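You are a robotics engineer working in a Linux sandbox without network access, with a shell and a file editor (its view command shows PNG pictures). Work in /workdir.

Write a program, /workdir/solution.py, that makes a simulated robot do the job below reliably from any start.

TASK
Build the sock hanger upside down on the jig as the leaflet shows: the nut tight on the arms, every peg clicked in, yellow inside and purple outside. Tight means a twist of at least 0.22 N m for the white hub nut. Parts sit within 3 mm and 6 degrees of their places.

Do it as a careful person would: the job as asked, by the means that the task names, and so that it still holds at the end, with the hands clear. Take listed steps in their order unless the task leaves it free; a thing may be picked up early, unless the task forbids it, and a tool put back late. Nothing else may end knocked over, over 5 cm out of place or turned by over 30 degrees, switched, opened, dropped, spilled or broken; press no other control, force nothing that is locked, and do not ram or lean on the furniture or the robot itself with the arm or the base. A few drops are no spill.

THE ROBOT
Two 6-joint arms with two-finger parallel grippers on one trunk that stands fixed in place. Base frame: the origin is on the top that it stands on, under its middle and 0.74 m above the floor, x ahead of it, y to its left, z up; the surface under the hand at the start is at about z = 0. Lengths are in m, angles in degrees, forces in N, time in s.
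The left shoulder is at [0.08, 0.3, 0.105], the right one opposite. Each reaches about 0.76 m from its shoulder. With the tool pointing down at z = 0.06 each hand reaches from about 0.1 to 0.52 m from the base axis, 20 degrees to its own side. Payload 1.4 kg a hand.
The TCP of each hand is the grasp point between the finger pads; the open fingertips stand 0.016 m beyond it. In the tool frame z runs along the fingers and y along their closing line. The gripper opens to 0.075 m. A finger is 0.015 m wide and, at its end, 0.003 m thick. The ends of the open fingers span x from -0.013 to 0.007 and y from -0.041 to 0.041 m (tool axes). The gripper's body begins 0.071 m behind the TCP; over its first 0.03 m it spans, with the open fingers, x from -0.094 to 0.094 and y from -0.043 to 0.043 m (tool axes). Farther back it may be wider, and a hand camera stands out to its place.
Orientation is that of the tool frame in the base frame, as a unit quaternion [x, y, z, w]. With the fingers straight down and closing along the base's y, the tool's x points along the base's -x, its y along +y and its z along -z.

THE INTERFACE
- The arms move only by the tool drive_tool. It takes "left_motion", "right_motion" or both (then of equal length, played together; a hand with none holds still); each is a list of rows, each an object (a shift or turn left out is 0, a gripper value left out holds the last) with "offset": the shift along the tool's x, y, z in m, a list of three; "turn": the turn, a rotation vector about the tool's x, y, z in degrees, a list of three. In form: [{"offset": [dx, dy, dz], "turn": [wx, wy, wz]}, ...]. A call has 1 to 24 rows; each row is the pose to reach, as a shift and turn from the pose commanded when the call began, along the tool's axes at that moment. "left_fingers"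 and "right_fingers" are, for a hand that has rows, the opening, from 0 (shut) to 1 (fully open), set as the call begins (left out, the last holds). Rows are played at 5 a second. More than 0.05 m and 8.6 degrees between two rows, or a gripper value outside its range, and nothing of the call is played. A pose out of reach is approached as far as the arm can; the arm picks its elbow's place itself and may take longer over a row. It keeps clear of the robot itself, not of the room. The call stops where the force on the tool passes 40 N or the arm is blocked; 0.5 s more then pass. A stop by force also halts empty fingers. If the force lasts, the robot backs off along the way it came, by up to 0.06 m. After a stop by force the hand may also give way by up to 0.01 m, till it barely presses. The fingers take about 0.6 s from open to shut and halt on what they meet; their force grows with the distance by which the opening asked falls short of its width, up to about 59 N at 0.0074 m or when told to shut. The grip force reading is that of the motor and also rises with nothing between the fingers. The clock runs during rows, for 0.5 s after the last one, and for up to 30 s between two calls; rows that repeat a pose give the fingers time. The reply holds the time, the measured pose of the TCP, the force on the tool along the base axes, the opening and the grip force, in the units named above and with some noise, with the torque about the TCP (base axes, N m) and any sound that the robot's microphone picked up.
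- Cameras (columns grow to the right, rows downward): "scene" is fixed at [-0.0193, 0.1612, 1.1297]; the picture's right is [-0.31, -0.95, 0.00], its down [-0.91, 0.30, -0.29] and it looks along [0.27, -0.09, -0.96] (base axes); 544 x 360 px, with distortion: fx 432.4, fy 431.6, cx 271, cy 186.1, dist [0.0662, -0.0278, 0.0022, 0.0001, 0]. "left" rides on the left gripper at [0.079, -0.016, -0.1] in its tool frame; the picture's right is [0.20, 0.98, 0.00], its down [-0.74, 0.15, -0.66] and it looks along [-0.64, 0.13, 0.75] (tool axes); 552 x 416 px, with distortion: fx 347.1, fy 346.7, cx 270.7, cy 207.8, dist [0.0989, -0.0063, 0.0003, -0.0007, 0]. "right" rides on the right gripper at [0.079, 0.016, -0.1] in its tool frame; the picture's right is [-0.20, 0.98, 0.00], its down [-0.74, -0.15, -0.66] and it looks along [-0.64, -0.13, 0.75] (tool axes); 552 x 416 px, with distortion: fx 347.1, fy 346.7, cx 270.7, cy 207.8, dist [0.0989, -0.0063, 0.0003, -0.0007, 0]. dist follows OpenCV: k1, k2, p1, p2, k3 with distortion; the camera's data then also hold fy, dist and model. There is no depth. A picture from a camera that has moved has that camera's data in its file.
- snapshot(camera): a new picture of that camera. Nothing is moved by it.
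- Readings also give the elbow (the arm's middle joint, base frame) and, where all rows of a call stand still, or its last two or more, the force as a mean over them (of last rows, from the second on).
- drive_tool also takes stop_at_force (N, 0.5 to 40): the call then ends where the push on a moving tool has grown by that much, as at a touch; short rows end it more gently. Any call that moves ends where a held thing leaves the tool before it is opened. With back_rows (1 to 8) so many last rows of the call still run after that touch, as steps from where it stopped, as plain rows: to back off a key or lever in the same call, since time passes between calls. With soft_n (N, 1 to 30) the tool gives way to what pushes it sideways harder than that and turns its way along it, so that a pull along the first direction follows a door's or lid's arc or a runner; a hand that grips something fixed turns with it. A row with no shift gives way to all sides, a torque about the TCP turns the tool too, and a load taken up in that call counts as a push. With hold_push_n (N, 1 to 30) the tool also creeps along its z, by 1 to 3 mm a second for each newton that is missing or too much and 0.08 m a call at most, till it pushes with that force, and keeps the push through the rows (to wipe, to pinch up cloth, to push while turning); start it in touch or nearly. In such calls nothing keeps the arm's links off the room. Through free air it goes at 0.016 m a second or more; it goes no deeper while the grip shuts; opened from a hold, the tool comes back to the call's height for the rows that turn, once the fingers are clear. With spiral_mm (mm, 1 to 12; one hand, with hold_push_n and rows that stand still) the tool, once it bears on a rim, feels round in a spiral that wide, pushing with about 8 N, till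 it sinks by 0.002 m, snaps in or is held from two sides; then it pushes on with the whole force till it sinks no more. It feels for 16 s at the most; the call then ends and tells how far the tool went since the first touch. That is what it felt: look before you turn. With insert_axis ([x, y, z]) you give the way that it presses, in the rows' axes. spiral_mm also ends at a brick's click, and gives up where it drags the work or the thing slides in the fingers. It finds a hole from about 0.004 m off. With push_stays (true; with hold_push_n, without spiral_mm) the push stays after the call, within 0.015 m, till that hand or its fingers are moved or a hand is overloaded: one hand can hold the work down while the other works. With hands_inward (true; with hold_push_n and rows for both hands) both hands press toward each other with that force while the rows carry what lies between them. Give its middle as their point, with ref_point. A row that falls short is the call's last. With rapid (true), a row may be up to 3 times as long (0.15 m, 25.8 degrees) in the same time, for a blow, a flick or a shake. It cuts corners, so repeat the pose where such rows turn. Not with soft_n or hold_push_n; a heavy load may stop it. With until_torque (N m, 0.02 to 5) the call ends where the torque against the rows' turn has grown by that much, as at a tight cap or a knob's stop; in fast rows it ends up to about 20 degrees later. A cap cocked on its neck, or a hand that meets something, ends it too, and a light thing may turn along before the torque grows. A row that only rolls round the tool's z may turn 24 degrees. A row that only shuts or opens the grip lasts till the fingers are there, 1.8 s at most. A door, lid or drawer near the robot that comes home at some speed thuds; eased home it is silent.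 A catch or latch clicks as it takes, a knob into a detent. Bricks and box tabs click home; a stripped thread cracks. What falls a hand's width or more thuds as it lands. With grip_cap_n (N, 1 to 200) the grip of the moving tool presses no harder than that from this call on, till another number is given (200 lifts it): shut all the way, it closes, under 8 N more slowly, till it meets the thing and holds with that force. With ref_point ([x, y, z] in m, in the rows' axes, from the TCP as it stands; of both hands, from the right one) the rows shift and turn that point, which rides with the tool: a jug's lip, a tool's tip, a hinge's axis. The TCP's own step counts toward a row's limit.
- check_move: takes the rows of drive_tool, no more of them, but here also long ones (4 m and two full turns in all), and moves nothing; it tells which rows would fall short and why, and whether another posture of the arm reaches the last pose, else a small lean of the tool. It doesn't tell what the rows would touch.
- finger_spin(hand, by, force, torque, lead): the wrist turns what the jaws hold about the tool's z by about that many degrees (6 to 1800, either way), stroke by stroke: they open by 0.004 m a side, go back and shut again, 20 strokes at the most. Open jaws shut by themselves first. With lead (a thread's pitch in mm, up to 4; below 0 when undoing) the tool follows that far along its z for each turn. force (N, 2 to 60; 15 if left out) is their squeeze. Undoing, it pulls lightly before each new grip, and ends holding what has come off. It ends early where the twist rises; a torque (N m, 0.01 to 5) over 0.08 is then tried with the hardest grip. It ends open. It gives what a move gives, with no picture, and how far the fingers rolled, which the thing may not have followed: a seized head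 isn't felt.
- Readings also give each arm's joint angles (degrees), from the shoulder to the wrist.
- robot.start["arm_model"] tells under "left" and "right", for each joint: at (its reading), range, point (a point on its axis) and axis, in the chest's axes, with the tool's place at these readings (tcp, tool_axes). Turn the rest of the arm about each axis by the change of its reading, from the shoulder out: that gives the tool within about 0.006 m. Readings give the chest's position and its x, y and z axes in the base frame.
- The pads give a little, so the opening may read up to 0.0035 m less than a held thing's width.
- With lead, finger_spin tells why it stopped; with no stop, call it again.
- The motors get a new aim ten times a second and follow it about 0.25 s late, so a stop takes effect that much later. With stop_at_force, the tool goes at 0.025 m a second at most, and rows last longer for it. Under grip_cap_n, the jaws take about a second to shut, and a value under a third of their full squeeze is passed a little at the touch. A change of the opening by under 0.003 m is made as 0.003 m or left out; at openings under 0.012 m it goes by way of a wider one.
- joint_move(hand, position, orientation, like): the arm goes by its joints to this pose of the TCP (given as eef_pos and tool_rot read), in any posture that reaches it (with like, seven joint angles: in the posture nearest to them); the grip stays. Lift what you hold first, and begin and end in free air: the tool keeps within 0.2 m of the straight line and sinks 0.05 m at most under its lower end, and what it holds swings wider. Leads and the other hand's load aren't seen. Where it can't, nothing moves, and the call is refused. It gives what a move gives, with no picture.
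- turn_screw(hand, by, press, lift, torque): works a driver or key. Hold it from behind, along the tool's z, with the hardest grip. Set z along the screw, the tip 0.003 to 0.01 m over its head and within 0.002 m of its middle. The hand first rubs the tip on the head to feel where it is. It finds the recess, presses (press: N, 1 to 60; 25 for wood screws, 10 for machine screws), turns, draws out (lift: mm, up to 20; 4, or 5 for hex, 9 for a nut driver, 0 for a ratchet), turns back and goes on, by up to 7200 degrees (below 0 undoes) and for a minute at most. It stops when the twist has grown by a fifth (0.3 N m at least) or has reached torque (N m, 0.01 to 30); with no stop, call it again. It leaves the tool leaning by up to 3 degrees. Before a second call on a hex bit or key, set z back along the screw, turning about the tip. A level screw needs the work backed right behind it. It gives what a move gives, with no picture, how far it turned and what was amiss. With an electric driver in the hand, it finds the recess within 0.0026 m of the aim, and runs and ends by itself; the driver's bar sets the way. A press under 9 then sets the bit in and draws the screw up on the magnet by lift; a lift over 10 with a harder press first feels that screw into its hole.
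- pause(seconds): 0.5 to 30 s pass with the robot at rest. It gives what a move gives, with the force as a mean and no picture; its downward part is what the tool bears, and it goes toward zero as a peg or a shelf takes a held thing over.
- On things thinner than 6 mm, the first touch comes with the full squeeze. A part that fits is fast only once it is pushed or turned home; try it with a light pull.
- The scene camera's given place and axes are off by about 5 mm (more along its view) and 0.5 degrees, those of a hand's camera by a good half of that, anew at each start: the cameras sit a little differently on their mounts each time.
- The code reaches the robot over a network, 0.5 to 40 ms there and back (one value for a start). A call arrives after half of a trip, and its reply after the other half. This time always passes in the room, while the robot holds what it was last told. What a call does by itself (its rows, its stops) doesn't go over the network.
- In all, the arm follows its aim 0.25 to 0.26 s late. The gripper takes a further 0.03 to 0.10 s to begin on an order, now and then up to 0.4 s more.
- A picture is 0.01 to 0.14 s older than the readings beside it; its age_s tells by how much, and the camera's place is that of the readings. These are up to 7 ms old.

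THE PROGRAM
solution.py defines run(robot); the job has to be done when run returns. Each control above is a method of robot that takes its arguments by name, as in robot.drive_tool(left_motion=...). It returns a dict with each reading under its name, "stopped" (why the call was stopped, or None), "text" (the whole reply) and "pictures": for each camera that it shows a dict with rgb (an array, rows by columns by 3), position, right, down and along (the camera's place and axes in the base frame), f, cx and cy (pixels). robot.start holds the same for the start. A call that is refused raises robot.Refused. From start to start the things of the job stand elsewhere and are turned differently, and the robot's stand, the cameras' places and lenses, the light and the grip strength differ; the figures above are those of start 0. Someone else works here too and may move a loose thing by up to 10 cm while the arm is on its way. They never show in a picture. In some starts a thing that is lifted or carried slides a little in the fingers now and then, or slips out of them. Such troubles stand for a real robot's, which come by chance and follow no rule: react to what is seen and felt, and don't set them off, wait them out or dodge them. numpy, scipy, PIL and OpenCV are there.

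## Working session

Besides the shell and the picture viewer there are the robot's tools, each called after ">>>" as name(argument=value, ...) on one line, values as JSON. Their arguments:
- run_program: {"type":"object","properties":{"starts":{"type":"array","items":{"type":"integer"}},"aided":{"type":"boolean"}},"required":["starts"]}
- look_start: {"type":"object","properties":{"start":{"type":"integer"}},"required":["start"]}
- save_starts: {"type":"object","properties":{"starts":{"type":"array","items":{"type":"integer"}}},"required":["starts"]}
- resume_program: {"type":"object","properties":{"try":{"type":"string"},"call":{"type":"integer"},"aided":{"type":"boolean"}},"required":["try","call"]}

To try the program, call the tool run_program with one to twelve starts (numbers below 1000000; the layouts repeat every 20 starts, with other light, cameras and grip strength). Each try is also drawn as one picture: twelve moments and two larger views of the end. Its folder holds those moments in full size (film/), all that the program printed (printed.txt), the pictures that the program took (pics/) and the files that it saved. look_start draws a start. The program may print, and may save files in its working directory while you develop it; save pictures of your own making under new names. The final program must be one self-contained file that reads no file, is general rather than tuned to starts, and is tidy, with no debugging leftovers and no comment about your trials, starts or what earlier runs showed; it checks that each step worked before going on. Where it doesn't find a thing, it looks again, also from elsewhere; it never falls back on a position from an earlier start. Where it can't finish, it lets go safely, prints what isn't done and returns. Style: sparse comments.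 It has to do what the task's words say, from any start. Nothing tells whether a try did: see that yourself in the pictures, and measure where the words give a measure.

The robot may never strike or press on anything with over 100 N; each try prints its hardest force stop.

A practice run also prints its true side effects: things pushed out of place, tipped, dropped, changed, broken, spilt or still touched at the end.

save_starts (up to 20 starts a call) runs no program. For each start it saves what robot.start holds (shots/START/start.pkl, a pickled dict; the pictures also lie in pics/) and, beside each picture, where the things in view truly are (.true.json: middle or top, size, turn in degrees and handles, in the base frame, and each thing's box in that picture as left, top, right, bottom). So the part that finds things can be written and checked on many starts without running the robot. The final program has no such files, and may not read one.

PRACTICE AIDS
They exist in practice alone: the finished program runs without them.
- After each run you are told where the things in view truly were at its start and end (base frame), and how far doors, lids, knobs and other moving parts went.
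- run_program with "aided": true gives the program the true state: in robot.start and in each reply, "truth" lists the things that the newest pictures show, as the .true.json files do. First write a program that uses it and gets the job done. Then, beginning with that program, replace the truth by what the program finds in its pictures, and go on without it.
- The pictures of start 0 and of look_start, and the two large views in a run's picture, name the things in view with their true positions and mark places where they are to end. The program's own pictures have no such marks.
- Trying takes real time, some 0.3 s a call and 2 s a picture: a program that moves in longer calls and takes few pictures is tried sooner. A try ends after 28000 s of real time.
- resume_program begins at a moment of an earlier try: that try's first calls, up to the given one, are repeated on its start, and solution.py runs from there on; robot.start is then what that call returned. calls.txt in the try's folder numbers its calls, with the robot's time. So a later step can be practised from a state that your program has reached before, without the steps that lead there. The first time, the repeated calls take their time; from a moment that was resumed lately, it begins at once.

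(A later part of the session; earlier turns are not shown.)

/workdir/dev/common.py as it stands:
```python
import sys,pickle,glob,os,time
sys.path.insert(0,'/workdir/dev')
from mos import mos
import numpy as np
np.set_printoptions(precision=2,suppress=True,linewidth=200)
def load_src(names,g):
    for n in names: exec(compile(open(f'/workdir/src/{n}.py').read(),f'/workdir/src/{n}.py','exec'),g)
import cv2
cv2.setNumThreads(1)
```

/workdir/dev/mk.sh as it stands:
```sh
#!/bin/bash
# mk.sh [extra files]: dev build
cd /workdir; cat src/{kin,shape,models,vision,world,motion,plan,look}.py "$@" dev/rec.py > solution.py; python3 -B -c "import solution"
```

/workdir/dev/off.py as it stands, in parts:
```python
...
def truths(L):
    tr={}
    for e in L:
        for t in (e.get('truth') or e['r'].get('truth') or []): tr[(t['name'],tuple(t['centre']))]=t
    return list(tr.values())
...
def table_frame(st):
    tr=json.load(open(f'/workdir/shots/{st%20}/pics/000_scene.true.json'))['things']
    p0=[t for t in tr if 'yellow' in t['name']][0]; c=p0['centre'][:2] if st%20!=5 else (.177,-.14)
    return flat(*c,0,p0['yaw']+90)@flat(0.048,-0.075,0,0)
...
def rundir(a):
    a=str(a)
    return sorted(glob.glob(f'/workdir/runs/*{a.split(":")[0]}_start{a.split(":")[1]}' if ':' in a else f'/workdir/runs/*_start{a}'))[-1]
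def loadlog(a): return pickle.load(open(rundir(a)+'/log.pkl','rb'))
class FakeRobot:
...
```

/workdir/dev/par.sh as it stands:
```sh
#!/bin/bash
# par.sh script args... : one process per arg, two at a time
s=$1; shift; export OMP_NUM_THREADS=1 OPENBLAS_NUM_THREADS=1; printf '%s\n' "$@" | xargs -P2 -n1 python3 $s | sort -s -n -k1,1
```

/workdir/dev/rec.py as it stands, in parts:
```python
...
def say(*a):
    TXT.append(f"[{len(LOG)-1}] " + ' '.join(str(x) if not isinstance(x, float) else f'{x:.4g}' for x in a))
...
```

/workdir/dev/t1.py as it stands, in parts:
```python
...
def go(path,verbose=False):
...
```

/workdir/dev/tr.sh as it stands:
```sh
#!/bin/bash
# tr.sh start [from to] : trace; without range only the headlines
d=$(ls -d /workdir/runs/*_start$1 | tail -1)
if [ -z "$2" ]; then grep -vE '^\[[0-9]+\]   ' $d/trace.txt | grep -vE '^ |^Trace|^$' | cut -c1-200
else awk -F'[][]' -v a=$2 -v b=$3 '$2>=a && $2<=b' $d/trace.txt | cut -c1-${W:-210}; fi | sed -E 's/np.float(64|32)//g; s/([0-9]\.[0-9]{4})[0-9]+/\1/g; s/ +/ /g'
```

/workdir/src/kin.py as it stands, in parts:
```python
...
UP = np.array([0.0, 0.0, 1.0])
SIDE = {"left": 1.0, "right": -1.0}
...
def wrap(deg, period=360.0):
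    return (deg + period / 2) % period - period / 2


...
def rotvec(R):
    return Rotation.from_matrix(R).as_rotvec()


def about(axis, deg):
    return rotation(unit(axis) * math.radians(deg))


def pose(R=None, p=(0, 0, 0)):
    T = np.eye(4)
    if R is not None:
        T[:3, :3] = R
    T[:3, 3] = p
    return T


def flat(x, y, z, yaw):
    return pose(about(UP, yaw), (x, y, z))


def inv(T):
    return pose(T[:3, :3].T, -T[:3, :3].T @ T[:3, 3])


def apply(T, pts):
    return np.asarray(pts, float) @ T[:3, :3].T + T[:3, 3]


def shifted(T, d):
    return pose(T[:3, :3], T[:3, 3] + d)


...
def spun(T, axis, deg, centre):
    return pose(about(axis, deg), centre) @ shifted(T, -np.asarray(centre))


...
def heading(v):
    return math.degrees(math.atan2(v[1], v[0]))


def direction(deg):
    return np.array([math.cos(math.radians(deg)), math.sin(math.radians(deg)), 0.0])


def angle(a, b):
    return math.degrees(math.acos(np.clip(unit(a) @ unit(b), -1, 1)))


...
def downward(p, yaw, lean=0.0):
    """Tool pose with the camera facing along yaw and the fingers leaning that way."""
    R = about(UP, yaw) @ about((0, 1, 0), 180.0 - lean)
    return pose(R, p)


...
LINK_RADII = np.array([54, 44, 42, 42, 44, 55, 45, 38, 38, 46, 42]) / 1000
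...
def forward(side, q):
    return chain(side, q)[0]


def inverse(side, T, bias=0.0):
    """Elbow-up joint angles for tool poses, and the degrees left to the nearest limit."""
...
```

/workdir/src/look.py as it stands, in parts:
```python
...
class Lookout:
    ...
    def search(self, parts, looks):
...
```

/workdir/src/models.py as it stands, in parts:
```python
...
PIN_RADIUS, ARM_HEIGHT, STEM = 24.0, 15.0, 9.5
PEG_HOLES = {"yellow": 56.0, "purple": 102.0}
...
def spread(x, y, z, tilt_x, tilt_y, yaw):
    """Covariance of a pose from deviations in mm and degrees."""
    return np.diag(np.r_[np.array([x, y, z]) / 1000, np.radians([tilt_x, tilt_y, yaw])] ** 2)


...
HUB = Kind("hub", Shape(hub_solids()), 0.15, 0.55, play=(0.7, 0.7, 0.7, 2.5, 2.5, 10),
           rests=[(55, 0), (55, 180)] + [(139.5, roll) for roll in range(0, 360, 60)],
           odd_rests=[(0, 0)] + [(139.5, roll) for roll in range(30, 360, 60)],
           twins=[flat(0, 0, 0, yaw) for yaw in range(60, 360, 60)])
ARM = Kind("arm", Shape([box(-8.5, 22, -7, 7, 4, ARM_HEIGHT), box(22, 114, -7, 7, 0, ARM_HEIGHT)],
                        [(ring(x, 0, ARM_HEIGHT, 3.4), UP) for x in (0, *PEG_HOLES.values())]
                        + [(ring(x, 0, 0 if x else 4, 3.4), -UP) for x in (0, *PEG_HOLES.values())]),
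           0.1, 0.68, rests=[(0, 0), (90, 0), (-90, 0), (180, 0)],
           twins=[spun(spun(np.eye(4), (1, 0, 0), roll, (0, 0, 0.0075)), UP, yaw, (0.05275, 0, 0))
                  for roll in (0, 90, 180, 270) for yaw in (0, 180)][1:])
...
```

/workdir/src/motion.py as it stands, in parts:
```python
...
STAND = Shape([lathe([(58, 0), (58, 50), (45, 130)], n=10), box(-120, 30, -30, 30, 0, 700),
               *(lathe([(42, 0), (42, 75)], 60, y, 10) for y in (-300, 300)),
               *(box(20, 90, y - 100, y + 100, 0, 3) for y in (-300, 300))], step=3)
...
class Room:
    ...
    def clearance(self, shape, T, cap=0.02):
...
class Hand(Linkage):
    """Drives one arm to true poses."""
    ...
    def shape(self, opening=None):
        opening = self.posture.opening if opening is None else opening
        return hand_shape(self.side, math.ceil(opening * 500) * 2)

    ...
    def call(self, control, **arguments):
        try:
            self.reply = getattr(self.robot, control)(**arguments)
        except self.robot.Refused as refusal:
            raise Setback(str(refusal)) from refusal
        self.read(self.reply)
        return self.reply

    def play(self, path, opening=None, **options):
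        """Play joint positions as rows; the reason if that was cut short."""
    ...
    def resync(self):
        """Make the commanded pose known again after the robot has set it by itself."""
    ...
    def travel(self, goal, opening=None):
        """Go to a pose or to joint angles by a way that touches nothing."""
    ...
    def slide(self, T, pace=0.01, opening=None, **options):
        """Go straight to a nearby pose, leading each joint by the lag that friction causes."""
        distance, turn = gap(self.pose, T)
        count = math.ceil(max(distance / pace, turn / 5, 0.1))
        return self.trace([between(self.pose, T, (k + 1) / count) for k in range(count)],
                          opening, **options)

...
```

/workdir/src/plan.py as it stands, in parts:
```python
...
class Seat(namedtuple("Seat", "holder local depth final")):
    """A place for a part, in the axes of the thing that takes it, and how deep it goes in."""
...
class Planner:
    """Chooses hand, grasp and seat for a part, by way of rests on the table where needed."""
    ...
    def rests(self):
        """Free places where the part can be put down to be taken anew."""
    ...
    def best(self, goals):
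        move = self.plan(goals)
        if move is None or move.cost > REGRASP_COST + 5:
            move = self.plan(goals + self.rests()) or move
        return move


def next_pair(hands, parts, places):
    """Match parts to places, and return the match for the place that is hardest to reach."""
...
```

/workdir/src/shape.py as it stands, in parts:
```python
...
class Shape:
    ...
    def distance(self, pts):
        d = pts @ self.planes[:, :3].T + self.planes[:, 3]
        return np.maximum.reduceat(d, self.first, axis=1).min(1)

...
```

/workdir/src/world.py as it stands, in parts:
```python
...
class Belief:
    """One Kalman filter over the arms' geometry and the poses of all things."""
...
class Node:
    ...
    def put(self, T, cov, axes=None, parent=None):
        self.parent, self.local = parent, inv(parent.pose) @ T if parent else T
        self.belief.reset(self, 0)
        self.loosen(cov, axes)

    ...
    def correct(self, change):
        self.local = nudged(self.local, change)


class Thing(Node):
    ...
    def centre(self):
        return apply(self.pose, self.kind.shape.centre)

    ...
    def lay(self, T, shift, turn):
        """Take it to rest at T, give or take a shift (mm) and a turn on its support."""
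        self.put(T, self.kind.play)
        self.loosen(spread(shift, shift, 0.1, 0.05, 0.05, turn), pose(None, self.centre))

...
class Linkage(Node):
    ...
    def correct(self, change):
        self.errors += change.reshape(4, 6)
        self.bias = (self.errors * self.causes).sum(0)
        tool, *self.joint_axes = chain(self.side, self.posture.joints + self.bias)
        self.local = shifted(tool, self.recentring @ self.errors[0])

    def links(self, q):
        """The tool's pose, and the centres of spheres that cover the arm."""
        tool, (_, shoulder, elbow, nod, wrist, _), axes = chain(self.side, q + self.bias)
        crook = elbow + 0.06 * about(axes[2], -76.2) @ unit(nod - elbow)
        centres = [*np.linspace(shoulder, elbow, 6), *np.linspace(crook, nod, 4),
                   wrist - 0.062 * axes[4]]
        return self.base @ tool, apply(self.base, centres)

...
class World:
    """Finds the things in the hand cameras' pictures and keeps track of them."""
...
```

View /workdir/v/a.png

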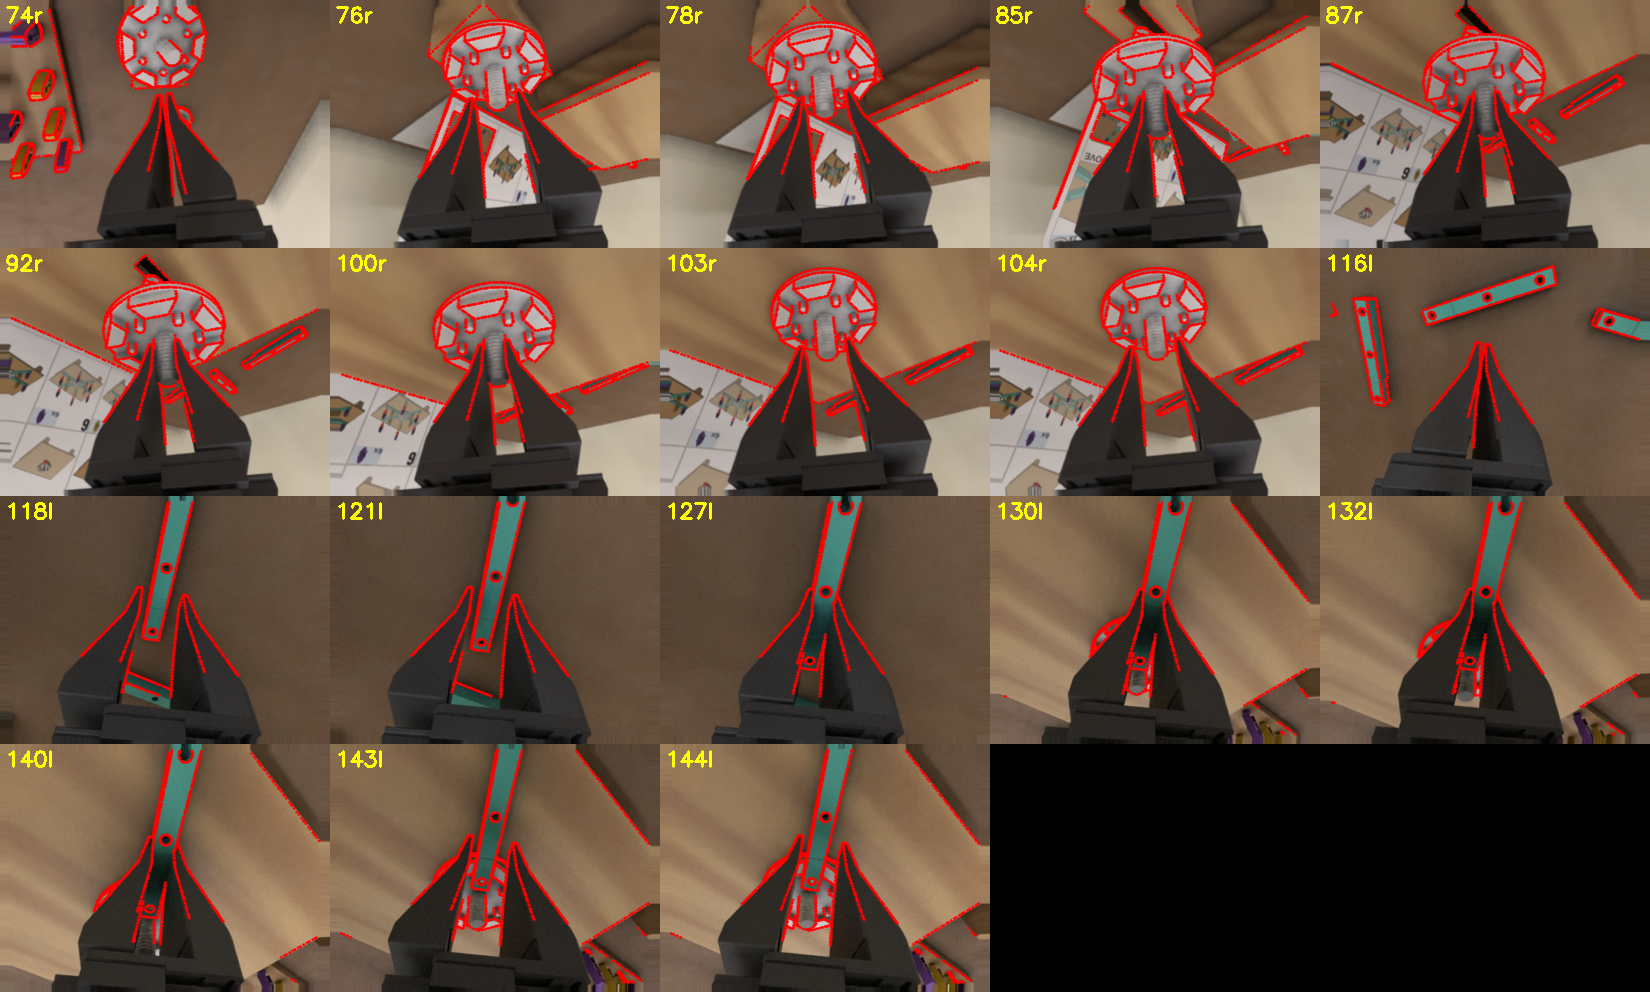

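```bash
cd /workdir && cat dev/x5.py | head -20; cat > dev/k4.py <<'E'
from off import *
L=loadlog(sys.argv[1]); lq=lc=None
for k,e in enumerate(L):
    if 'cmd' in e and int(sys.argv[2])<=k<=int(sys.argv[3]):
        if lq is not None: print(k,len(e['kw'].get('left_motion',e['kw'].get('right_motion'))),'dcmd',e['cmd']-lc,'dq',e['q']-lq,'lag',e['cmd']-e['q'])
        lq,lc=e['q'],e['cmd']
E
python3 dev/k4.py 5 86 97; python3 dev/k4.py 5 119 138
```

```text
def run(robot):
    w=World(Belief()); H=[Hand(robot,w,s) for s in SIDE]; H[0].other,H[1].other=H[1],H[0]
    rng=np.random.default_rng(1); global FRICTION_LAG; base=FRICTION_LAG.copy()
    h=H[1]; h.resync(); T0=downward((0.40,-0.36,0.15),0,10); h.travel(T0,0.01)
    for k in (0,1,.5):
        FRICTION_LAG=base*k+1e-6
        for i in range(8):
            T=shifted(T0,rng.normal(0,.006,3)); E=[]
            for n in range(4):
                h.slide(T,0.004); E.append((h.pose[:3,3]-T[:3,3])*1e3)
            say('ff',k,*E)
    for j in range(6):
        q0=h.command.copy()
        for d in list(np.arange(0,1,.05))+list(np.arange(1,-.01,-.05)):
            q=q0.copy(); q[j]+=d; h.play([q]); LOG[-1]['j']=j
88 2 dcmd [ 0.16 -1.59  4.58 -3.18  0.17  0.23] dq [ 0.11 -0.57  4.18 -2.75  0.1   0.2 ] lag [ 0.23 -0.47 -0.83  0.08  0.44  0.46]
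89 2 dcmd [ 0.    0.   -0.48  0.33  0.    0.  ] dq [-0.01  0.09 -0.98  0.53 -0.03  0.11] lag [ 0.24 -0.56 -0.32 -0.12  0.48  0.35]
90 2 dcmd [-0.    0.    0.   -0.33 -0.    0.  ] dq [ 0.02 -0.13  0.09 -0.29  0.33  0.29] lag [ 0.22 -0.43 -0.41 -0.16  0.15  0.06]
91 2 dcmd [-0.    0.    0.    0.01 -0.06 -0.42] dq [ 0.11 -0.24  0.29 -0.36 -0.   -0.3 ] lag [ 0.11 -0.19 -0.7   0.21  0.09 -0.07]
93 2 dcmd [-0.13 -0.32  1.5  -0.76 -0.17  0.43] dq [-0.29 -0.3   1.2  -0.6  -0.11  0.2 ] lag [ 0.27 -0.21 -0.41  0.05  0.03  0.16]
94 2 dcmd [-0.03 -0.   -0.47  0.33  0.19 -0.29] dq [ 0.14 -0.02 -0.5   0.31 -0.01  0.  ] lag [ 0.11 -0.19 -0.38  0.07  0.24 -0.13]
95 2 dcmd [ 0.07  0.    0.   -0.32 -0.   -0.15] dq [ 0.07 -0.03 -0.07 -0.34  0.11 -0.4 ] lag [ 0.11 -0.16 -0.31  0.09  0.13  0.12]
96 2 dcmd [-0.01 -0.   -0.    0.32 -0.13  0.43] dq [ 0.01 -0.09  0.28  0.17 -0.01  0.5 ] lag [ 0.08 -0.08 -0.59  0.25  0.    0.05]
97 2 dcmd [-0.04  0.31  0.    0.   -0.11 -0.43] dq [-0.04  0.3  -0.66  0.55 -0.09 -0.4 ] lag [ 0.08 -0.07  0.07 -0.3  -0.02  0.03]
120 2 dcmd [-0.29  0.   -0.46 -0.    0.   -0.  ] dq [-0.1   0.16 -0.16 -0.02  0.   -0.  ] lag [-0.19  0.2  -0.33 -0.2   0.18 -0.32]
122 5 dcmd [-0.16  0.91  3.62 -4.1   0.05 -0.06] dq [-0.2   1.04  2.85 -4.09  0.   -0.2 ] lag [-0.14  0.07  0.43 -0.21  0.23 -0.18]
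123 2 dcmd [-0.08 -0.3  -0.   -0.   -0.    0.25] dq [-0.01 -0.02  0.08 -0.    0.01 -0.  ] lag [-0.21 -0.21  0.36 -0.2   0.22  0.08]
124 2 dcmd [0. 0. 0. 0. 0. 0.] dq [-0.17 -0.05  0.43 -0.33  0.08  0.11] lag [-0.04 -0.17 -0.07  0.13  0.15 -0.03]
125 5 dcmd [0. 0. 0. 0. 0. 0.] dq [-0.   -0.02  0.01  0.02 -0.1   0.  ] lag [-0.04 -0.15 -0.08  0.1   0.25 -0.03]
126 4 dcmd [ 0.03 -1.08 -1.72  2.69 -0.09  0.03] dq [-0.01 -0.56 -1.68  2.48  0.01 -0.  ] lag [ 0.   -0.67 -0.12  0.31  0.14  0.  ]
128 24 dcmd [ 56.09  -9.19  -7.44   4.26   6.52 -89.28] dq [ 56.14  -9.91  -7.25   4.45   6.48 -89.09] lag [-0.05  0.05 -0.31  0.13  0.18 -0.19]
129 4 dcmd [  7.5    0.52  -0.67  -1.04   1.09 -14.3 ] dq [  7.16   0.51  -0.68  -0.89   1.02 -14.6 ] lag [ 0.29  0.07 -0.3  -0.02  0.25  0.11]
131 2 dcmd [ 0.13  0.35  1.84 -1.97  0.12  0.22] dq [ 0.19  0.18  1.29 -1.59  0.01  0.1 ] lag [ 0.23  0.24  0.25 -0.4   0.37  0.23]
133 2 dcmd [-0.01 -0.01  0.47 -0.54 -0.01  0.  ] dq [ 0.11  0.03  0.31 -0.31 -0.01  0.1 ] lag [ 0.11  0.2   0.41 -0.63  0.37  0.14]
134 2 dcmd [-0.25  0.   -0.    0.   -0.   -0.44] dq [-0.04  0.17  0.02 -0.14  0.01 -0.01] lag [-0.1   0.03  0.4  -0.49  0.36 -0.3 ]
135 2 dcmd [-0.09 -0.3   0.    0.   -0.   -0.  ] dq [-0.02 -0.06  0.3  -0.36  0.17  0.  ] lag [-0.18 -0.2   0.1  -0.14  0.19 -0.3 ]
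136 2 dcmd [-0.01 -0.   -0.45  0.09  0.    0.  ] dq [-0.13  0.01 -0.03  0.07  0.02 -0.1 ] lag [-0.05 -0.21 -0.32 -0.11  0.17 -0.2 ]
137 2 dcmd [ 0.14  0.   -0.   -0.09 -0.    0.12] dq [ 0.02 -0.   -0.4  -0.2  -0.01 -0.1 ] lag [ 0.06 -0.21  0.08 -0.    0.18  0.03]
138 6 dcmd [ 0.13  0.69  2.53 -2.48  0.    0.33] dq [ 0.15  0.31  2.29 -2.22  0.03 -0.  ] lag [ 0.05  0.17  0.33 -0.26  0.16  0.36]
```

```bash
cd /workdir && cat > dev/x8.py <<'E'


def run(robot):
    w=World(Belief()); H=[Hand(robot,w,s) for s in SIDE]; H[0].other,H[1].other=H[1],H[0]
    rng=np.random.default_rng(1)
    h=H[0]; T0=downward((0.36,0.25,0.15),-20,10); h.slide(T0,.03,0.01); h.resync()
    def show(tag): say('#',tag,h.command-h.posture.joints,(forward('left',h.command)[:3,3]-h.reply['left_eef_pos'])*1e3)
    for i in range(8): h.play([h.command]*2); show('hold')
    h.slide(shifted(T0,(0,0.003,-.01))); show('moved')
    for i in range(3): h.call('pause',seconds=1); show('pause')
    for i in range(6): h.play([h.command]*2); show('hold')
    q0=h.command.copy()
    for i in range(10):
        h.command=q0+rng.normal(0,.6,6); h.resync(); show('jm')
    for i in range(8):
        q=q0+rng.normal(0,.6,6); h.play([q+(-1)**k*a for k,a in enumerate(np.linspace(.7,0,12))]); show('dither1')
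    for i in range(8):
        q=q0+rng.normal(0,.6,6); h.play([q+(-1)**k*a for k,a in enumerate(np.linspace(.6,0,12)) for _ in (0,1)]); show('dither2')
    for i in range(8):
        q=q0+rng.normal(0,.6,6); d=np.array([1,1,-1,1,1,1]); h.play([q-1.5*d]*2+[q-.75*d,q]); show('oneway')
E
dev/mk.sh dev/x8.py
```

```text
(no output)
```

>>> run_program(starts=[5], aided=true)

```text
start 5: the program ran to its end; ended at 106 s after 54 calls; force stops 0; side effects: none; picture: runs/014_start5/film.png
truly, at the start (base frame, m): hanger hub middle [0.395, -0.145, 0.056], turned -90.0 degrees; hanger arm middle [0.134, 0.287, 0.008], turned -96.0 degrees; hanger arm middle [0.105, 0.43, 0.008], turned 164.0 degrees; hanger arm middle [0.456, 0.228, 0.008], turned 80.0 degrees; hanger arm middle [0.492, 0.422, 0.008], turned -166.0 degrees; hanger arm middle [0.39, 0.458, 0.008], turned -94.0 degrees; white hub nut middle [0.439, -0.283, 0.011], turned 136.0 degrees; yellow hanger peg middle [0.225, -0.19, 0.037], turned -90.0 degrees; yellow hanger peg middle [0.177, -0.24, 0.037], turned -90.0 degrees; yellow hanger peg middle [0.225, -0.29, 0.037], turned -90.0 degrees; yellow hanger peg middle [0.273, -0.19, 0.037], turned -90.0 degrees; yellow hanger peg middle [0.273, -0.24, 0.037], turned -90.0 degrees; purple hanger peg middle [0.177, -0.19, 0.037], turned -90.0 degrees; purple hanger peg middle [0.177, -0.29, 0.037], turned -90.0 degrees; purple hanger peg middle [0.225, -0.14, 0.037], turned -90.0 degrees; purple hanger peg middle [0.225, -0.24, 0.037], turned -90.0 degrees
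truly, at the end (base frame, m): hanger hub middle [0.395, -0.145, 0.056], turned -90.0 degrees; hanger arm middle [0.134, 0.287, 0.008], turned -96.0 degrees; hanger arm middle [0.105, 0.43, 0.008], turned 164.0 degrees; hanger arm middle [0.456, 0.228, 0.008], turned 80.0 degrees; hanger arm middle [0.492, 0.422, 0.008], turned -166.0 degrees; hanger arm middle [0.39, 0.458, 0.008], turned -94.0 degrees; white hub nut middle [0.439, -0.283, 0.011], turned 136.0 degrees; yellow hanger peg middle [0.225, -0.19, 0.037], turned -90.0 degrees; yellow hanger peg middle [0.177, -0.24, 0.037], turned -90.0 degrees; yellow hanger peg middle [0.225, -0.29, 0.037], turned -90.0 degrees; yellow hanger peg middle [0.273, -0.19, 0.037], turned -90.0 degrees; yellow hanger peg middle [0.273, -0.24, 0.037], turned -90.0 degrees; purple hanger peg middle [0.177, -0.19, 0.037], turned -90.0 degrees; purple hanger peg middle [0.177, -0.29, 0.037], turned -90.0 degrees; purple hanger peg middle [0.225, -0.14, 0.037], turned -90.0 degrees; purple hanger peg middle [0.225, -0.24, 0.037], turned -90.0 degrees
cpu 0
```

```bash
cd /workdir && dev/tr.sh 5
```

```text
[3] # hold [ 0. -0.37 0.22 -0.13 -0.26 -0.07] [-0.64 -0.59 0.83]
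[4] # hold [ 0. -0.37 0.22 -0.13 -0.26 -0.07] [-0.64 -0.59 0.83]
[5] # hold [ 0. -0.37 0.22 -0.13 -0.26 -0.07] [-0.64 -0.59 0.83]
[6] # hold [-0.01 -0.37 0.23 -0.13 -0.25 -0.07] [-0.64 -0.49 0.83]
[7] # hold [-0.01 -0.36 0.22 -0.14 -0.25 -0.07] [-0.54 -0.49 0.83]
[8] # hold [-0.01 -0.36 0.22 -0.14 -0.25 -0.07] [-0.54 -0.49 0.83]
[9] # hold [-0.01 -0.36 0.22 -0.14 -0.25 -0.07] [-0.54 -0.49 0.83]
[10] # hold [ 0.02 -0.34 0.18 -0.11 -0.17 -0.07] [-0.54 -0.49 0.83]
[11] # moved [-0.11 -0.17 -0.02 0. -0.24 0.01] [-0.05 -0.1 0.92]
[12] # pause [-0.11 -0.13 -0.05 0.02 -0.24 -0.09] [0.05 0. 0.92]
[13] # pause [-0.11 -0.13 -0.05 0.02 -0.24 -0.09] [0.05 0. 0.92]
[14] # pause [-0.11 -0.13 -0.05 0.02 -0.24 -0.09] [0.05 0. 0.92]
[15] # hold [-0.11 -0.13 -0.05 0.02 -0.24 -0.09] [0.05 0. 0.92]
[16] # hold [-0.11 -0.12 -0.05 0.02 -0.24 -0.09] [0.05 0. 0.82]
[17] # hold [-0.1 -0.12 -0.05 0.01 -0.24 -0.09] [ 0.05 -0.1 0.82]
[18] # hold [-0.1 -0.12 -0.05 0.01 -0.24 -0.09] [ 0.05 -0.1 0.82]
[19] # hold [-0.1 -0.12 -0.05 0.01 -0.24 -0.09] [ 0.05 -0.1 0.82]
[20] # hold [-0.1 -0.12 -0.05 0.01 -0.24 -0.09] [ 0.05 -0.1 0.82]
[21] # jm [-0.1 0.2 0.14 -0.2 -0.1 0.08] [ 0.44 0.13 -1.59]
[22] # jm [-0.11 0.08 -0.2 0.47 -0.24 0.04] [-1.19 0.02 0.46]
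[23] # jm [-0.25 -0.28 -0.32 0.16 -0.32 -0.47] [0.61 0.68 2.78]
[24] # jm [-0.09 -0.35 -0.02 -0.35 0.15 0.21] [1.38 0.57 1.8 ]
[25] # jm [-0.2 -0.42 0.03 -0.18 -0.13 -0.16] [0.51 0.72 1.92]
[26] # jm [ 0.24 0.13 -0.06 0.24 0.06 0.11] [-0.93 -0.96 -0.36]
[27] # jm [-0.3 -0.16 0.23 -0.38 -0.49 -0.5 ] [ 0.79 0.4 -0.25]
[28] # jm [-0.06 0.23 0.07 -0.06 -0.01 0. ] [ 0.22 0.27 -1.42]
[29] # jm [ 0.19 0.14 0.36 -0.28 0.37 0.02] [-0.16 0.05 -2.27]
[30] # jm [ 0.14 -0.23 -0.11 0.26 -0.2 -0.08] [-0.98 -1.15 1.58]
[31] # dither1 [ 0.01 0.06 -0.21 0.17 -0.11 0.03] [ 0.05 -0.36 0.62]
[32] # dither1 [ 0.05 -0.07 -0.02 0.08 0.09 0.14] [-0.38 -0.07 0.43]
[33] # dither1 [-0.16 0.06 -0.08 0.14 -0.17 -0.07] [-0.14 0.4 0.06]
[34] # dither1 [ 0.05 0.07 -0.24 0.12 0.07 0.1 ] [ 0.47 -0.25 0.69]
[35] # dither1 [-0.04 -0.03 -0.04 0.02 0.01 -0.1 ] [0.11 0.29 0.39]
[36] # dither1 [-0.06 -0.02 0.03 -0.04 0.08 -0.14] [ 0.15 0.67 -0.06]
[37] # dither1 [ 0.14 -0.07 0.01 0.1 0.05 0.03] [-0.59 -0.55 0.27]
[38] # dither1 [ 0.02 -0.03 -0.14 0.03 0.04 -0.1 ] [0.46 0.03 0.78]
[39] # dither2 [-0.01 -0.04 -0.17 0.05 0.02 0.03] [ 0.46 -0.01 0.96]
[40] # dither2 [ 0.14 0.08 -0.09 0.09 0.23 0.21] [-0.06 -0.25 0.05]
[41] # dither2 [ 0.16 0.09 -0.21 0.18 -0.04 0.12] [-0.12 -1.09 0.45]
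[42] # dither2 [-0.14 -0.03 -0.01 0.13 -0.16 -0.17] [-0.47 0.5 0.17]
[43] # dither2 [ 0.04 -0.04 -0.12 0.12 0.18 0.04] [-0.04 0.32 0.75]
[44] # dither2 [-0.1 0.16 -0.26 0.28 0.02 -0.12] [0.08 0.67 0.33]
[45] # dither2 [-0.08 0.04 -0.04 0.21 -0.08 0.02] [-0.72 0.3 -0.02]
[46] # dither2 [ 0.08 -0.04 -0.07 -0.05 0.14 -0.02] [ 0.48 -0.05 0.51]
[47] # oneway [ 0.09 0.31 -0.36 0.25 0.3 0.17] [0.61 0.21 0.03]
[48] # oneway [ 0.13 0.23 -0.23 0.1 0.34 0.34] [ 0.56 -0.01 -0.09]
[49] # oneway [ 0.07 0.05 -0.17 0.16 0.22 0.12] [0.05 0.16 0.49]
[50] # oneway [ 0.2 0.27 -0.46 0.45 0.24 0.4 ] [-0.11 -0.67 0.67]
[51] # oneway [ 0.16 0.2 -0.18 0.04 0.15 0.14] [ 0.54 -0.61 -0.19]
[52] # oneway [ 0.15 0.17 -0.2 0.06 0.17 0.25] [ 0.56 -0.56 0.06]
[53] # oneway [ 0.07 0.4 -0.64 0.49 0.23 0.21] [0.68 0.02 0.81]
[54] # oneway [ 0.24 0.48 -0.83 0.61 0.31 0.34] [ 0.83 -0.68 1.29]
```

```bash
cd /workdir && cat > dev/t5.py <<'E'
from t1 import *
a=sys.argv[1]; p=glob.glob(f'runs/00[78]_start{a}/log.pkl')[0]; w,views=go(p)
tr=truths(pickle.load(open(p,'rb'))); os.makedirs('worlds',exist_ok=True)
pickle.dump(dict(things={k:t.pose for k,t in enumerate(w.things) if t.known},truth=tr),open(f'worlds/{a}.pkl','wb'))
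E
time dev/par.sh dev/t5.py $(seq 0 19)
```

```text
0 21s h2/-1t54 nut? a2/0 a2/0 a2/-0 a1/-0 a2/-0 a3/0 J2 T2 B1  bad ['0/36', '10/67']
1 57s hub? n1 arm? a1/-0 a1/0 a1/0 a1/-0 a1/0 J0 T1 B0  bad ['2/98', '2/70']
2 31s h1/0 n0 a4/1 a3/-0 a3/-0 a4/0 a4/-0 a3/-0 J2 T1 B1  bad ['2/42', '4/82']
3 22s h5/60 n3 a6/-0 a4/-1 a2/-1 a5/-0 a4/-1 a4/-0 J3 T4 block?  bad ['0/54', '4/67']
4 24s h2/-0t140 nut? a2/-0 a2/-0 a2/0 a3/-0 a2/-0 a2/0 J2 T2 B1  bad ['2/40', '2/73']
5 32s h1/-0 n1 arm? arm? a3/-0 a2/-0 a2/-0 a3/0 J2 T1 B1  bad ['3/33', '0/60']
6 23s h3/-0t139 nut? arm? arm? a4/-1 a5/0 a6/-0 a5/-0 J4 T3 B2  bad ['0/63', '4/55']
7 35s hub? n9 a3/-1 a5/0 a4/-1 a6/-1 a6/-0 a5/0 J6 T7 B8  bad ['0/39', '4/69']
8 38s h1/1t139 n2 a2/0 a3/1 a3/0 a3/0 a3/-0 a3/-0 J3 T2 B3  bad ['2/50', '4/79']
9 23s h3/-0t140 nut? arm? arm? arm? a4/-0 a6/-0 a5/-0 J3 T1 B2  bad ['0/57', '0/48']
10 38s h8/-180t140 n8 a9/0 a9/0 a9/0 a8/-0 a8/0 a9/-1 J8 T8 B8  bad ['0/51', '2/85']
11 33s hub? n9 a4/-1 a3/-1 a5/-0 a10/-0 a8/-1 a7/-1 J4 T6 B8  bad ['0/32', '2/69']
12 28s h4/-1t139 n3 a5/-0 a7/-1 a8/-1 a8/-1 a8/-1 a8/-1 J5 T3 B4  bad ['2/73', '4/82']
13 25s h5/46t54 nut? a4/0 a4/0 a3/-0 a4/-0 a20/0t90 a4/-0 J4 T5 B4  bad ['0/40', '4/73']
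14 35s hub? n5 a3/0 a3/1 a2/0 a2/0 a4/1 a3/0 J3 T4 B4  bad ['0/34', '2/68']
15 24s h6/1t139 n6 a9/0 a8/1 a6/0 a4/1 a11/1 a9/1 J6 T4 B6  bad ['0/42', '4/73']
16 34s h3/-1t55 n0 a5/-0 a4/-1 a2/-1 a3/-0 a5/-0 a5/-0 J3 T1 B3  bad ['3/43', '4/75']
17 31s hub? n4 a5/0 a6/0 a4/-0 a6/-0 a6/-0 a5/-0 J5 T4 B4  bad ['4/42', '0/74']
18 32s h2/-2t140 n2 a3/-1 a3/0 a1/0 a1/-1 a2/-0 a3/-0 J2 T2 B2  bad ['0/28', '2/66']
19 31s h2/180 nut? arm? a1/0 a2/-0 a1/-0 a1/-0 a2/-0 J1 T2 B2  bad ['2/35', '2/67']
real	5m14.413s
user	10m20.073s
sys	0m4.472s
```

```bash
cd /workdir && cat >> dev/off.py <<'E'
def synth(st):
    """world of a layout from the truth and the offline survey"""
    D=pickle.load(open(f'/workdir/worlds/{st}.pkl','rb')); r=pickle.load(open(f'/workdir/shots/{st}/start.pkl','rb'))
    w=World(Belief()); H=[Hand(FakeRobot(r),w,s) for s in SIDE]; H[0].other,H[1].other=H[1],H[0]; B=table_frame(st)
    for k,T in D['things'].items(): w.things[k].put(T,spread(.5,.5,.5,.5,.5,.5))
    w.block.lay(B@flat(.17,.07,0,-90),1,1)
    tr=json.load(open(f'/workdir/shots/{st}/pics/000_scene.true.json'))['things']+D['truth']; A={}
    for t in tr:
        if t['name']=='hanger arm': A.setdefault((t['yaw'],round(t['centre'][0]*4),round(t['centre'][1]*4)),t)
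        if 'nut' in t['name']: w.nut.lay(flat(*t['centre'][:2],0,0),1,1)
    for t in A.values():
        m=[a for a in w.arms if not a.known]
        if m and all(np.linalg.norm(a.centre-t['centre'])>.03 and abs(wrap(heading(a.pose[:3,0])-t['yaw']))>1.5 for a in w.arms if a.known): m[0].lay(flat(*t['centre'][:2],0,t['yaw'])@ARM.rests[0],1,1)
    t=[t for t in tr if t['name']=='hanger hub'][0]
    if not w.hub.known or st==13:
        R=HUB.rests[0 if t['centre'][2]<.035 else 2]; w.hub.lay(flat(*t['centre'][:2],0,t['yaw'])@R,1,1)
    return w,H
E
cat > dev/p2.py <<'E'
from off import *
st=int(sys.argv[1]); w,H=synth(st); out=[]; t=time.time()
def s(m): return 'NONE' if m is None else f"{m.hand.side[0]}{m.cost:.0f}{'' if m.seat.final else '+'}"
T=w.hub.pose; out.append(f"t{angle(T[:3,2],UP):.0f}r{heading(T[2,:3])-90:.0f}")
out.append('hub '+s(Planner(H,w.hub).best([Seat(w.jig, flat(0, 0, .07, yaw), 0.058, True) for yaw in (0, 180)])))
w.former_places.append(w.hub.centre); w.hub.put(w.jig.pose@flat(0,0,.07,0),spread(1,1,1,1,1,1))
def fill(parts,places,name):
    parts=[p for p in parts if p.known]; out.append(name)
    while parts:
        p,pl=next_pair(H,parts,places); m=Planner(H,p).best(pl); out.append(s(m)+('' if m else str(p.centre[:2]))); w.former_places.append(p.centre)
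        p.put(pl[0].pose,spread(1,1,1,1,1,1)); parts.remove(p); places=[x for x in places if x is not pl]
fill(w.arms,[[Seat(w.hub, flat(*direction(yaw) * PIN_RADIUS / 1000, yaw), 0.009, True)] for yaw in range(0, 360, 60)],'| arms')
fill([w.nut],[[Seat(w.hub,flat(0,0,.038,yaw),.003,True) for yaw in range(0,360,15)]],'| nut')
for k,a in enumerate(w.arms): a.put(w.hub.pose@flat(*direction(60*k)*.024,60*k),spread(1,1,1,1,1,1))
for colour, x in PEG_HOLES.items():
    fill([peg for peg in w.pegs if peg.colour == colour], [[Seat(arm, flat(x / 1000, 0, ARM_HEIGHT / 1000, yaw), STEM / 1000, True) for yaw in (0, 180)] for arm in w.arms],'|')
print(st,f'{time.time()-t:.0f}s',' '.join(out))
E
dev/par.sh dev/p2.py $(seq 0 19)
```

```text
0 2s t54r-169 hub r3 | arms l4 l2 l1 l1 l2 l3 | nut NONE[0.5  0.05] | r2 r3 r2 l2 r2 r5+ | l2 l3 r2 r2 l4 r2
1 1s t55r0 hub l5 | arms l2 l2 l1 l2 l1 l5 | nut l1 | l2 l2 l1 l2 l1 l2 | l2 l2 l2 l1 l2 l2
2 1s t0r-2 hub r2 | arms r3 l2 l2 r2 l2 l5 | nut r1 | r2 r3 r4 r2 r2 r2 | r3 r8+ r6 r2 r2 r1
3 1s t0r-110 hub r6 | arms l2 l2 l1 l2 NONE[0.6  0.42] l2 | nut r5 | l2 r4 l2 r3 l2 l3 | l2 l2 r3 l2 l2 r2
4 3s t140r90 hub r16+ | arms l9+ l2 l2 l1 l2 l1 | nut r4 | r3 r5 r2 l3 r2 r2 | r7+ r3 r2 l4 r2 r2
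5 2s t0r-37 hub r2 | arms NONE[0.14 0.29] l2 l1 l2 l3 l2 | nut r2 | r2 l2 r2 r5+ l3 r2 | r2 l2 r11+ r3 l2 r2
6 4s t139r-30 hub l18+ | arms l2 NONE[0.77 0.27] l2 l2 l4 NONE[0.68 0.3 ] | nut l2 | l3 l2 r6+ l2 l2 l1 | l3 l3 r6+ l2 l2 l4
7 3s t139r0 hub r22+ | arms l1 l2 l1 l2 l1 l1 | nut r2 | r2 l3 l2 l2 r2 r5+ | l2 r2 l2 r5+ l3 r2
8 3s t139r-270 hub r17+ | arms NONE[0.22 0.31] l5 l1 l2 l2 l1 | nut l1 | l2 r4 l2 r3 l2 l3 | l2 l2 r3 l2 l2 r2
9 3s t140r90 hub r18+ | arms NONE[0.78 0.35] NONE[0.65 0.49] l4 l2 NONE[0.72 0.23] l3 | nut l3 | l3 l2 r6+ l2 l2 l1 | l3 l3 r6+ l2 l2 l3
10 2s t140r-90 hub r17+ | arms l2 l3 l1 l2 l2 l2 | nut l1 | l2 r4 l2 r3 l2 l3 | l2 l3 r3 l2 l2 r2
11 2s t139r0 hub l19+ | arms l3 l3 r3 l6 l2 r2 | nut r1 | r3 r3 r2 r2 r2 r1 | r3 r3 r4 r2 r2 r1
12 3s t139r90 hub l16+ | arms l2 l2 l2 l2 NONE[0.58 0.47] l2 | nut r5+ | l2 l2 l2 l2 l1 l2 | l2 l3 l2 l1 l2 l2
13 1s t55r0 hub r3 | arms l2 NONE[0.48 0.5 ] l2 l2 l2 l2 | nut r4 | r3 l3 r3 l3 r2 r3 | l3 l3 r2 r2 l3 r3
14 1s t55r0 hub r5 | arms r4 l2 l2 l2 l2 l2 | nut r4 | r3 r5 r2 l3 r2 r2 | l4 r3 r2 r7+ r2 r2
15 2s t139r90 hub r15+ | arms l4 l8+ l1 l2 l1 l2 | nut r3 | r2 l3 l2 l2 r2 r3 | r2 l2 l2 r3 l3 r2
16 2s t55r-170 hub r4 | arms l1 l2 NONE[0.19 0.23] l2 l2 NONE[0.47 0.32] | nut r6+ | l2 r4 l2 r3 l2 l3 | l2 l3 r3 l2 l2 r2
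17 1s t55r0 hub r4 | arms l3 l2 l2 l2 l9+ l2 | nut r2 | r3 r5 r2 l3 r2 r2 | r7+ r3 r2 l4 r2 r2
18 2s t140r88 hub r18+ | arms l2 l3 l6+ l5+ l2 r2 | nut r1 | r3 r2 r3 r2 r2 r1 | r3 r2 r3 r2 r2 r1
19 2s t4r-1 hub r2 | arms l2 l6+ NONE[0.3  0.17] l2 NONE[0.57 0.34] l8+ | nut r4 | r3 r3 r2 r4 r2 r2 | r3 r7+ r2 r8 r1 r2
```

```bash
cd /workdir && cat > dev/x9.py <<'E'


def run(robot):
    w=World(Belief()); H=[Hand(robot,w,s) for s in SIDE]; H[0].other,H[1].other=H[1],H[0]
    rng=np.random.default_rng(1); out=[]
    for h in H: h.slide(shifted(spun(h.pose, (0, 1, 0), -12, h.pose[:3, 3]), (-0.03, 0, 0.05)),opening=.028); h.resync()
    def test(h,T,tag):
        q,room=inverse(h.side,T); Ta=T@pose(None,(0,0,-.05)); qa,ra=inverse(h.side,Ta)
        if min(room,ra)<1: return 0
        back=inv(forward(h.side,h.command)); rows=[back@forward(h.side,x) for x in np.linspace(h.command,qa,5)[1:]]+[back@T]
        r=robot.check_move(**{h.side+'_motion':[{"offset": m[:3, 3].tolist(), "turn": np.degrees(rotvec(m[:3, :3])).tolist()} for m in rows]})
        out.append((tag,h.side,T,q,h.other.posture.joints,r['text'])); return 1
    def rand(h,p,lo,hi):
        yaw=heading(p-h.foot); return pose(about(direction(yaw+90),-rng.uniform(lo,hi))@about(direction(yaw),rng.uniform(-25,25))@downward(p,yaw+rng.uniform(-110,110))[:3,:3],p)
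    h=H[0]; h.travel(downward((.3,.3,.16),0,0)); n=0
    while n<120: n+=test(h,rand(h,h.foot+rng.uniform(.06,.2)*direction(rng.uniform(-30,30))+.016*UP,-45,10),'own')
    h.travel(downward((.25,.1,.16),-45,0)); n=0
    while n<60: n+=test(h,rand(h,rng.uniform(.07,.2)*direction(rng.uniform(0,90))+.016*UP,-25,35),'stand')
    h=H[1]; h.travel(downward((.2,.05,.18),70,20)); n=0
    while n<60: n+=test(h,rand(h,H[0].foot+rng.uniform(.06,.22)*direction(rng.uniform(-80,20))+.016*UP,10,50),'other')
    pickle.dump(out,open('out.pkl','wb'))
E
dev/mk.sh dev/x9.py
```

```text
(no output)
```

>>> run_program(starts=[5], aided=true)

```text
start 5: the program ran to its end; ended at 28 s after 249 calls; force stops 0; side effects: none; picture: runs/015_start5/film.png
truly, at the start (base frame, m): hanger hub middle [0.395, -0.145, 0.056], turned -90.0 degrees; hanger arm middle [0.134, 0.287, 0.008], turned -96.0 degrees; hanger arm middle [0.105, 0.43, 0.008], turned 164.0 degrees; hanger arm middle [0.456, 0.228, 0.008], turned 80.0 degrees; hanger arm middle [0.492, 0.422, 0.008], turned -166.0 degrees; hanger arm middle [0.39, 0.458, 0.008], turned -94.0 degrees; white hub nut middle [0.439, -0.283, 0.011], turned 136.0 degrees; yellow hanger peg middle [0.225, -0.19, 0.037], turned -90.0 degrees; yellow hanger peg middle [0.177, -0.24, 0.037], turned -90.0 degrees; yellow hanger peg middle [0.225, -0.29, 0.037], turned -90.0 degrees; yellow hanger peg middle [0.273, -0.19, 0.037], turned -90.0 degrees; yellow hanger peg middle [0.273, -0.24, 0.037], turned -90.0 degrees; purple hanger peg middle [0.177, -0.19, 0.037], turned -90.0 degrees; purple hanger peg middle [0.177, -0.29, 0.037], turned -90.0 degrees; purple hanger peg middle [0.225, -0.14, 0.037], turned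 -90.0 degrees; purple hanger peg middle [0.225, -0.24, 0.037], turned -90.0 degrees
truly, at the end (base frame, m): hanger hub middle [0.395, -0.145, 0.056], turned -90.0 degrees; hanger arm middle [0.134, 0.287, 0.008], turned -96.0 degrees; hanger arm middle [0.105, 0.43, 0.008], turned 164.0 degrees; hanger arm middle [0.456, 0.228, 0.008], turned 80.0 degrees; hanger arm middle [0.262, 0.397, 0.008], turned -163.0 degrees; hanger arm middle [0.492, 0.422, 0.008], turned -166.0 degrees; hanger arm middle [0.39, 0.458, 0.008], turned -94.0 degrees; white hub nut middle [0.439, -0.283, 0.011], turned 136.0 degrees; yellow hanger peg middle [0.177, -0.14, 0.037], turned -90.0 degrees; yellow hanger peg middle [0.225, -0.19, 0.037], turned -90.0 degrees; yellow hanger peg middle [0.177, -0.24, 0.037], turned -90.0 degrees; yellow hanger peg middle [0.225, -0.29, 0.037], turned -90.0 degrees; yellow hanger peg middle [0.273, -0.19, 0.037], turned -90.0 degrees; yellow hanger peg middle [0.273, -0.24, 0.037], turned -90.0 degrees; purple hanger peg middle [0.177, -0.19, 0.037], turned -90.0 degrees; purple hanger peg middle [0.177, -0.29, 0.037], turned -90.0 degrees
cpu 1
```

```bash
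cd /workdir && cat > dev/k5.py <<'E'
from off import *
import re,collections
out=pickle.load(open(rundir('015:5')+'/out.pkl','rb'))
print(collections.Counter((o[0],re.sub(r'[-\d.]+','#',o[5])[:260]) for o in out).most_common(7))
E
python3 dev/k5.py
```

```text
[(('own', 'every row is in reach'), 90), (('stand', 'every row is in reach'), 28), (('other', 'every row is in reach'), 28), (('own', "left hand would fall short: row # (row #: the arm would meet the robot's body; short by # m and # degrees; no clear posture reaches the last pose from here; it does with the tool turned by [#, #, #] degrees about the base axes)"), 19), (('stand', "left hand would fall short: row #, # (row #: the arm would meet the robot's body; short by # m and # degrees; no clear posture reaches the last pose from here; it does with the tool turned by [#, #, #] degrees about the base axes)"), 10), (('stand', "left hand would fall short: row # (row #: the arm would meet the robot's body; short by # m and # degrees; no clear posture reaches the last pose from here; it does with the tool turned by [#, #, #] degrees about the base axes)"), 9), (('own', "left hand would fall short: row #, # (row #: the arm would meet the robot's body; short by # m and # degrees; no clear posture reaches the last pose from here; it does with the tool turned by [#, #, #] degrees about the base axes)"), 7)]
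```

```bash
cd /workdir && cat > dev/k5.py <<'E'
from off import *
import re,collections
out=pickle.load(open(rundir('015:5')+'/out.pkl','rb')); w,H=synth(5)
for h in H: h.parent.local=np.eye(4); h.errors*=0; h.correct(np.zeros(24))
R=collections.defaultdict(list)
for tag,side,T,q,qo,txt in out:
    h=H[side=='right']; sh=h.shape(.028); P=apply(T,sh.probes); _,lk=h.links(q); To,lo=h.other.links(qo)
    m=re.search(r'row ([\d, ]+) \(',txt); ok=not m or '5' not in m.group(1)
    if m and m.group(1).strip() not in ('5','4, 5'): continue
    st=min(STAND.clearance(P,.1),sh.clearance(apply(inv(T),STAND.probes),.1)); own=(np.linalg.norm(lk[:6,None]-P,axis=2).min(1)-LINK_RADII[:6]); ls=(STAND.distance(lk[2:])-LINK_RADII[2:]).min()
    oh=(np.linalg.norm(lo[:,None]-P,axis=2).min(1)-LINK_RADII).min(); ol=(np.linalg.norm(lk[:,None]-lo,axis=2)-LINK_RADII-LINK_RADII[:,None]).min()
    v=dict(own=(st,own[0],own[1:].min()),stand=(st,ls),other=(st,oh,ol))[tag]
    R[tag].append((min(v),int(np.argmin(v)),('+' if ok else 'o' if 'other' in txt else 'B' if 'body' in txt else '?')+('4' if m and '4' in m.group(1) else '')))
for t in R: print(t,' '.join(f"{v*1e3:.0f}{'abc'[k]}{s}" for v,k,s in sorted(R[t])))
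print([o[5] for o in out if o[0]=='other' and 'short' in o[5]][:3])
E
python3 dev/k5.py
```

```text
own -40bB4 -38bB -37bB4 -36bB -32bB -31bB -31cB -31bB -30bB -30cB4 -28bB4 -28bB4 -28cB -28bB -27bB4 -27bB4 -27bB -24bB -24cB -22bB4 -20cB -19bB -17c+ -16bB -16c+ -14bo -14bB -13b+ -13bB -12b+ -12bB -11bB -11bo -8b+ -6bo -5b+ -4b+ -3c+ -3c+ -2b+ 0b+ 0b+ 1c+ 3c+ 4b+ 5c+ 7b+ 7b+ 8b+ 10c+ 12b+ 12a+ 12b+ 13b+ 14b+ 17c+ 17b+ 17b+ 19b+ 20b+ 21c+ 22a+ 22b+ 22b+ 22b+ 23b+ 24b+ 25b+ 25b+ 27b+ 27b+ 28a+ 29c+ 29b+ 30b+ 30c+ 32b+ 34b+ 35b+ 35c+ 37c+ 38b+ 38b+ 39b+ 39c+ 40b+ 40a+ 41b+ 41a+ 41b+ 45b+ 46c+ 46b+ 47c+ 50b+ 50b+ 52b+ 53b+ 53b+ 54b+ 56c+ 59b+ 61b+ 65b+ 66a+ 66a+ 66b+ 69a+ 72b+ 75a+ 77b+ 78b+ 78a+ 80b+ 80c+ 83a+ 83b+ 90b+ 99a+ 100a+
stand -71bB4 -59bB4 -51aB4 -50bB4 -50aB -48aB4 -45aB4 -44aB -40aB -39aB4 -37aB -35aB -29aB4 -28aB -25aB -24aB4 -22a+ -22bB4 -19a+ -18aB4 -17ao4 -16ao4 -15a+ -14aB4 -13a+ -10aB -5a+ -0a+ 1a+ 1a+ 3a+ 9a+ 11a+ 12a+ 13a+ 13a+ 15aB4 15a+ 16a+ 16aB4 19a+ 20aB4 20b+ 22aB 24b+ 27a+ 28ao4 31a+ 32a+ 35a+ 35a+ 36a+ 39a+ 51a+ 76a+
other -44co4 -43co4 -42bo4 -40bo4 -37bB4 -36co4 -36aB4 -35bo -34bo4 -27aB -26bo4 -22bo -22co4 -19bB4 -18bo -18bo -14a+ -14bB -8bB4 -6b+ -4bo -3a+ -2aB4 0aB 2bo 4b+ 4aB 4bB4 4b+ 8b+ 8a+ 12aB 12aB 12aB 14a+ 15cB 17b+ 17aB4 18aB 19a+ 20a+ 21a+ 22a+ 25a+ 27a+ 27a+ 29b+ 32a+ 36a+ 38a+ 50a+ 53a+ 55b+ 60a+ 62a+ 62a+ 82b+ 89a+
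["right hand would fall short: row 5 (row 5: the arm would meet the robot's body; short by 0.038 m and 0.0 degrees; no clear posture reaches the last pose from here; it does with the tool turned by [1.0, 12.0, 9.0] degrees about the base axes)", "right hand would fall short: row 5 (row 5: the arm would meet the robot's body; short by 0.036 m and 0.0 degrees; no clear posture reaches the last pose from here)", "right hand would fall short: row 4, 5 (row 4: the arm would meet the robot's body; short by 0.029 m and 6.0 degrees; no clear posture reaches the last pose from here)"]
```

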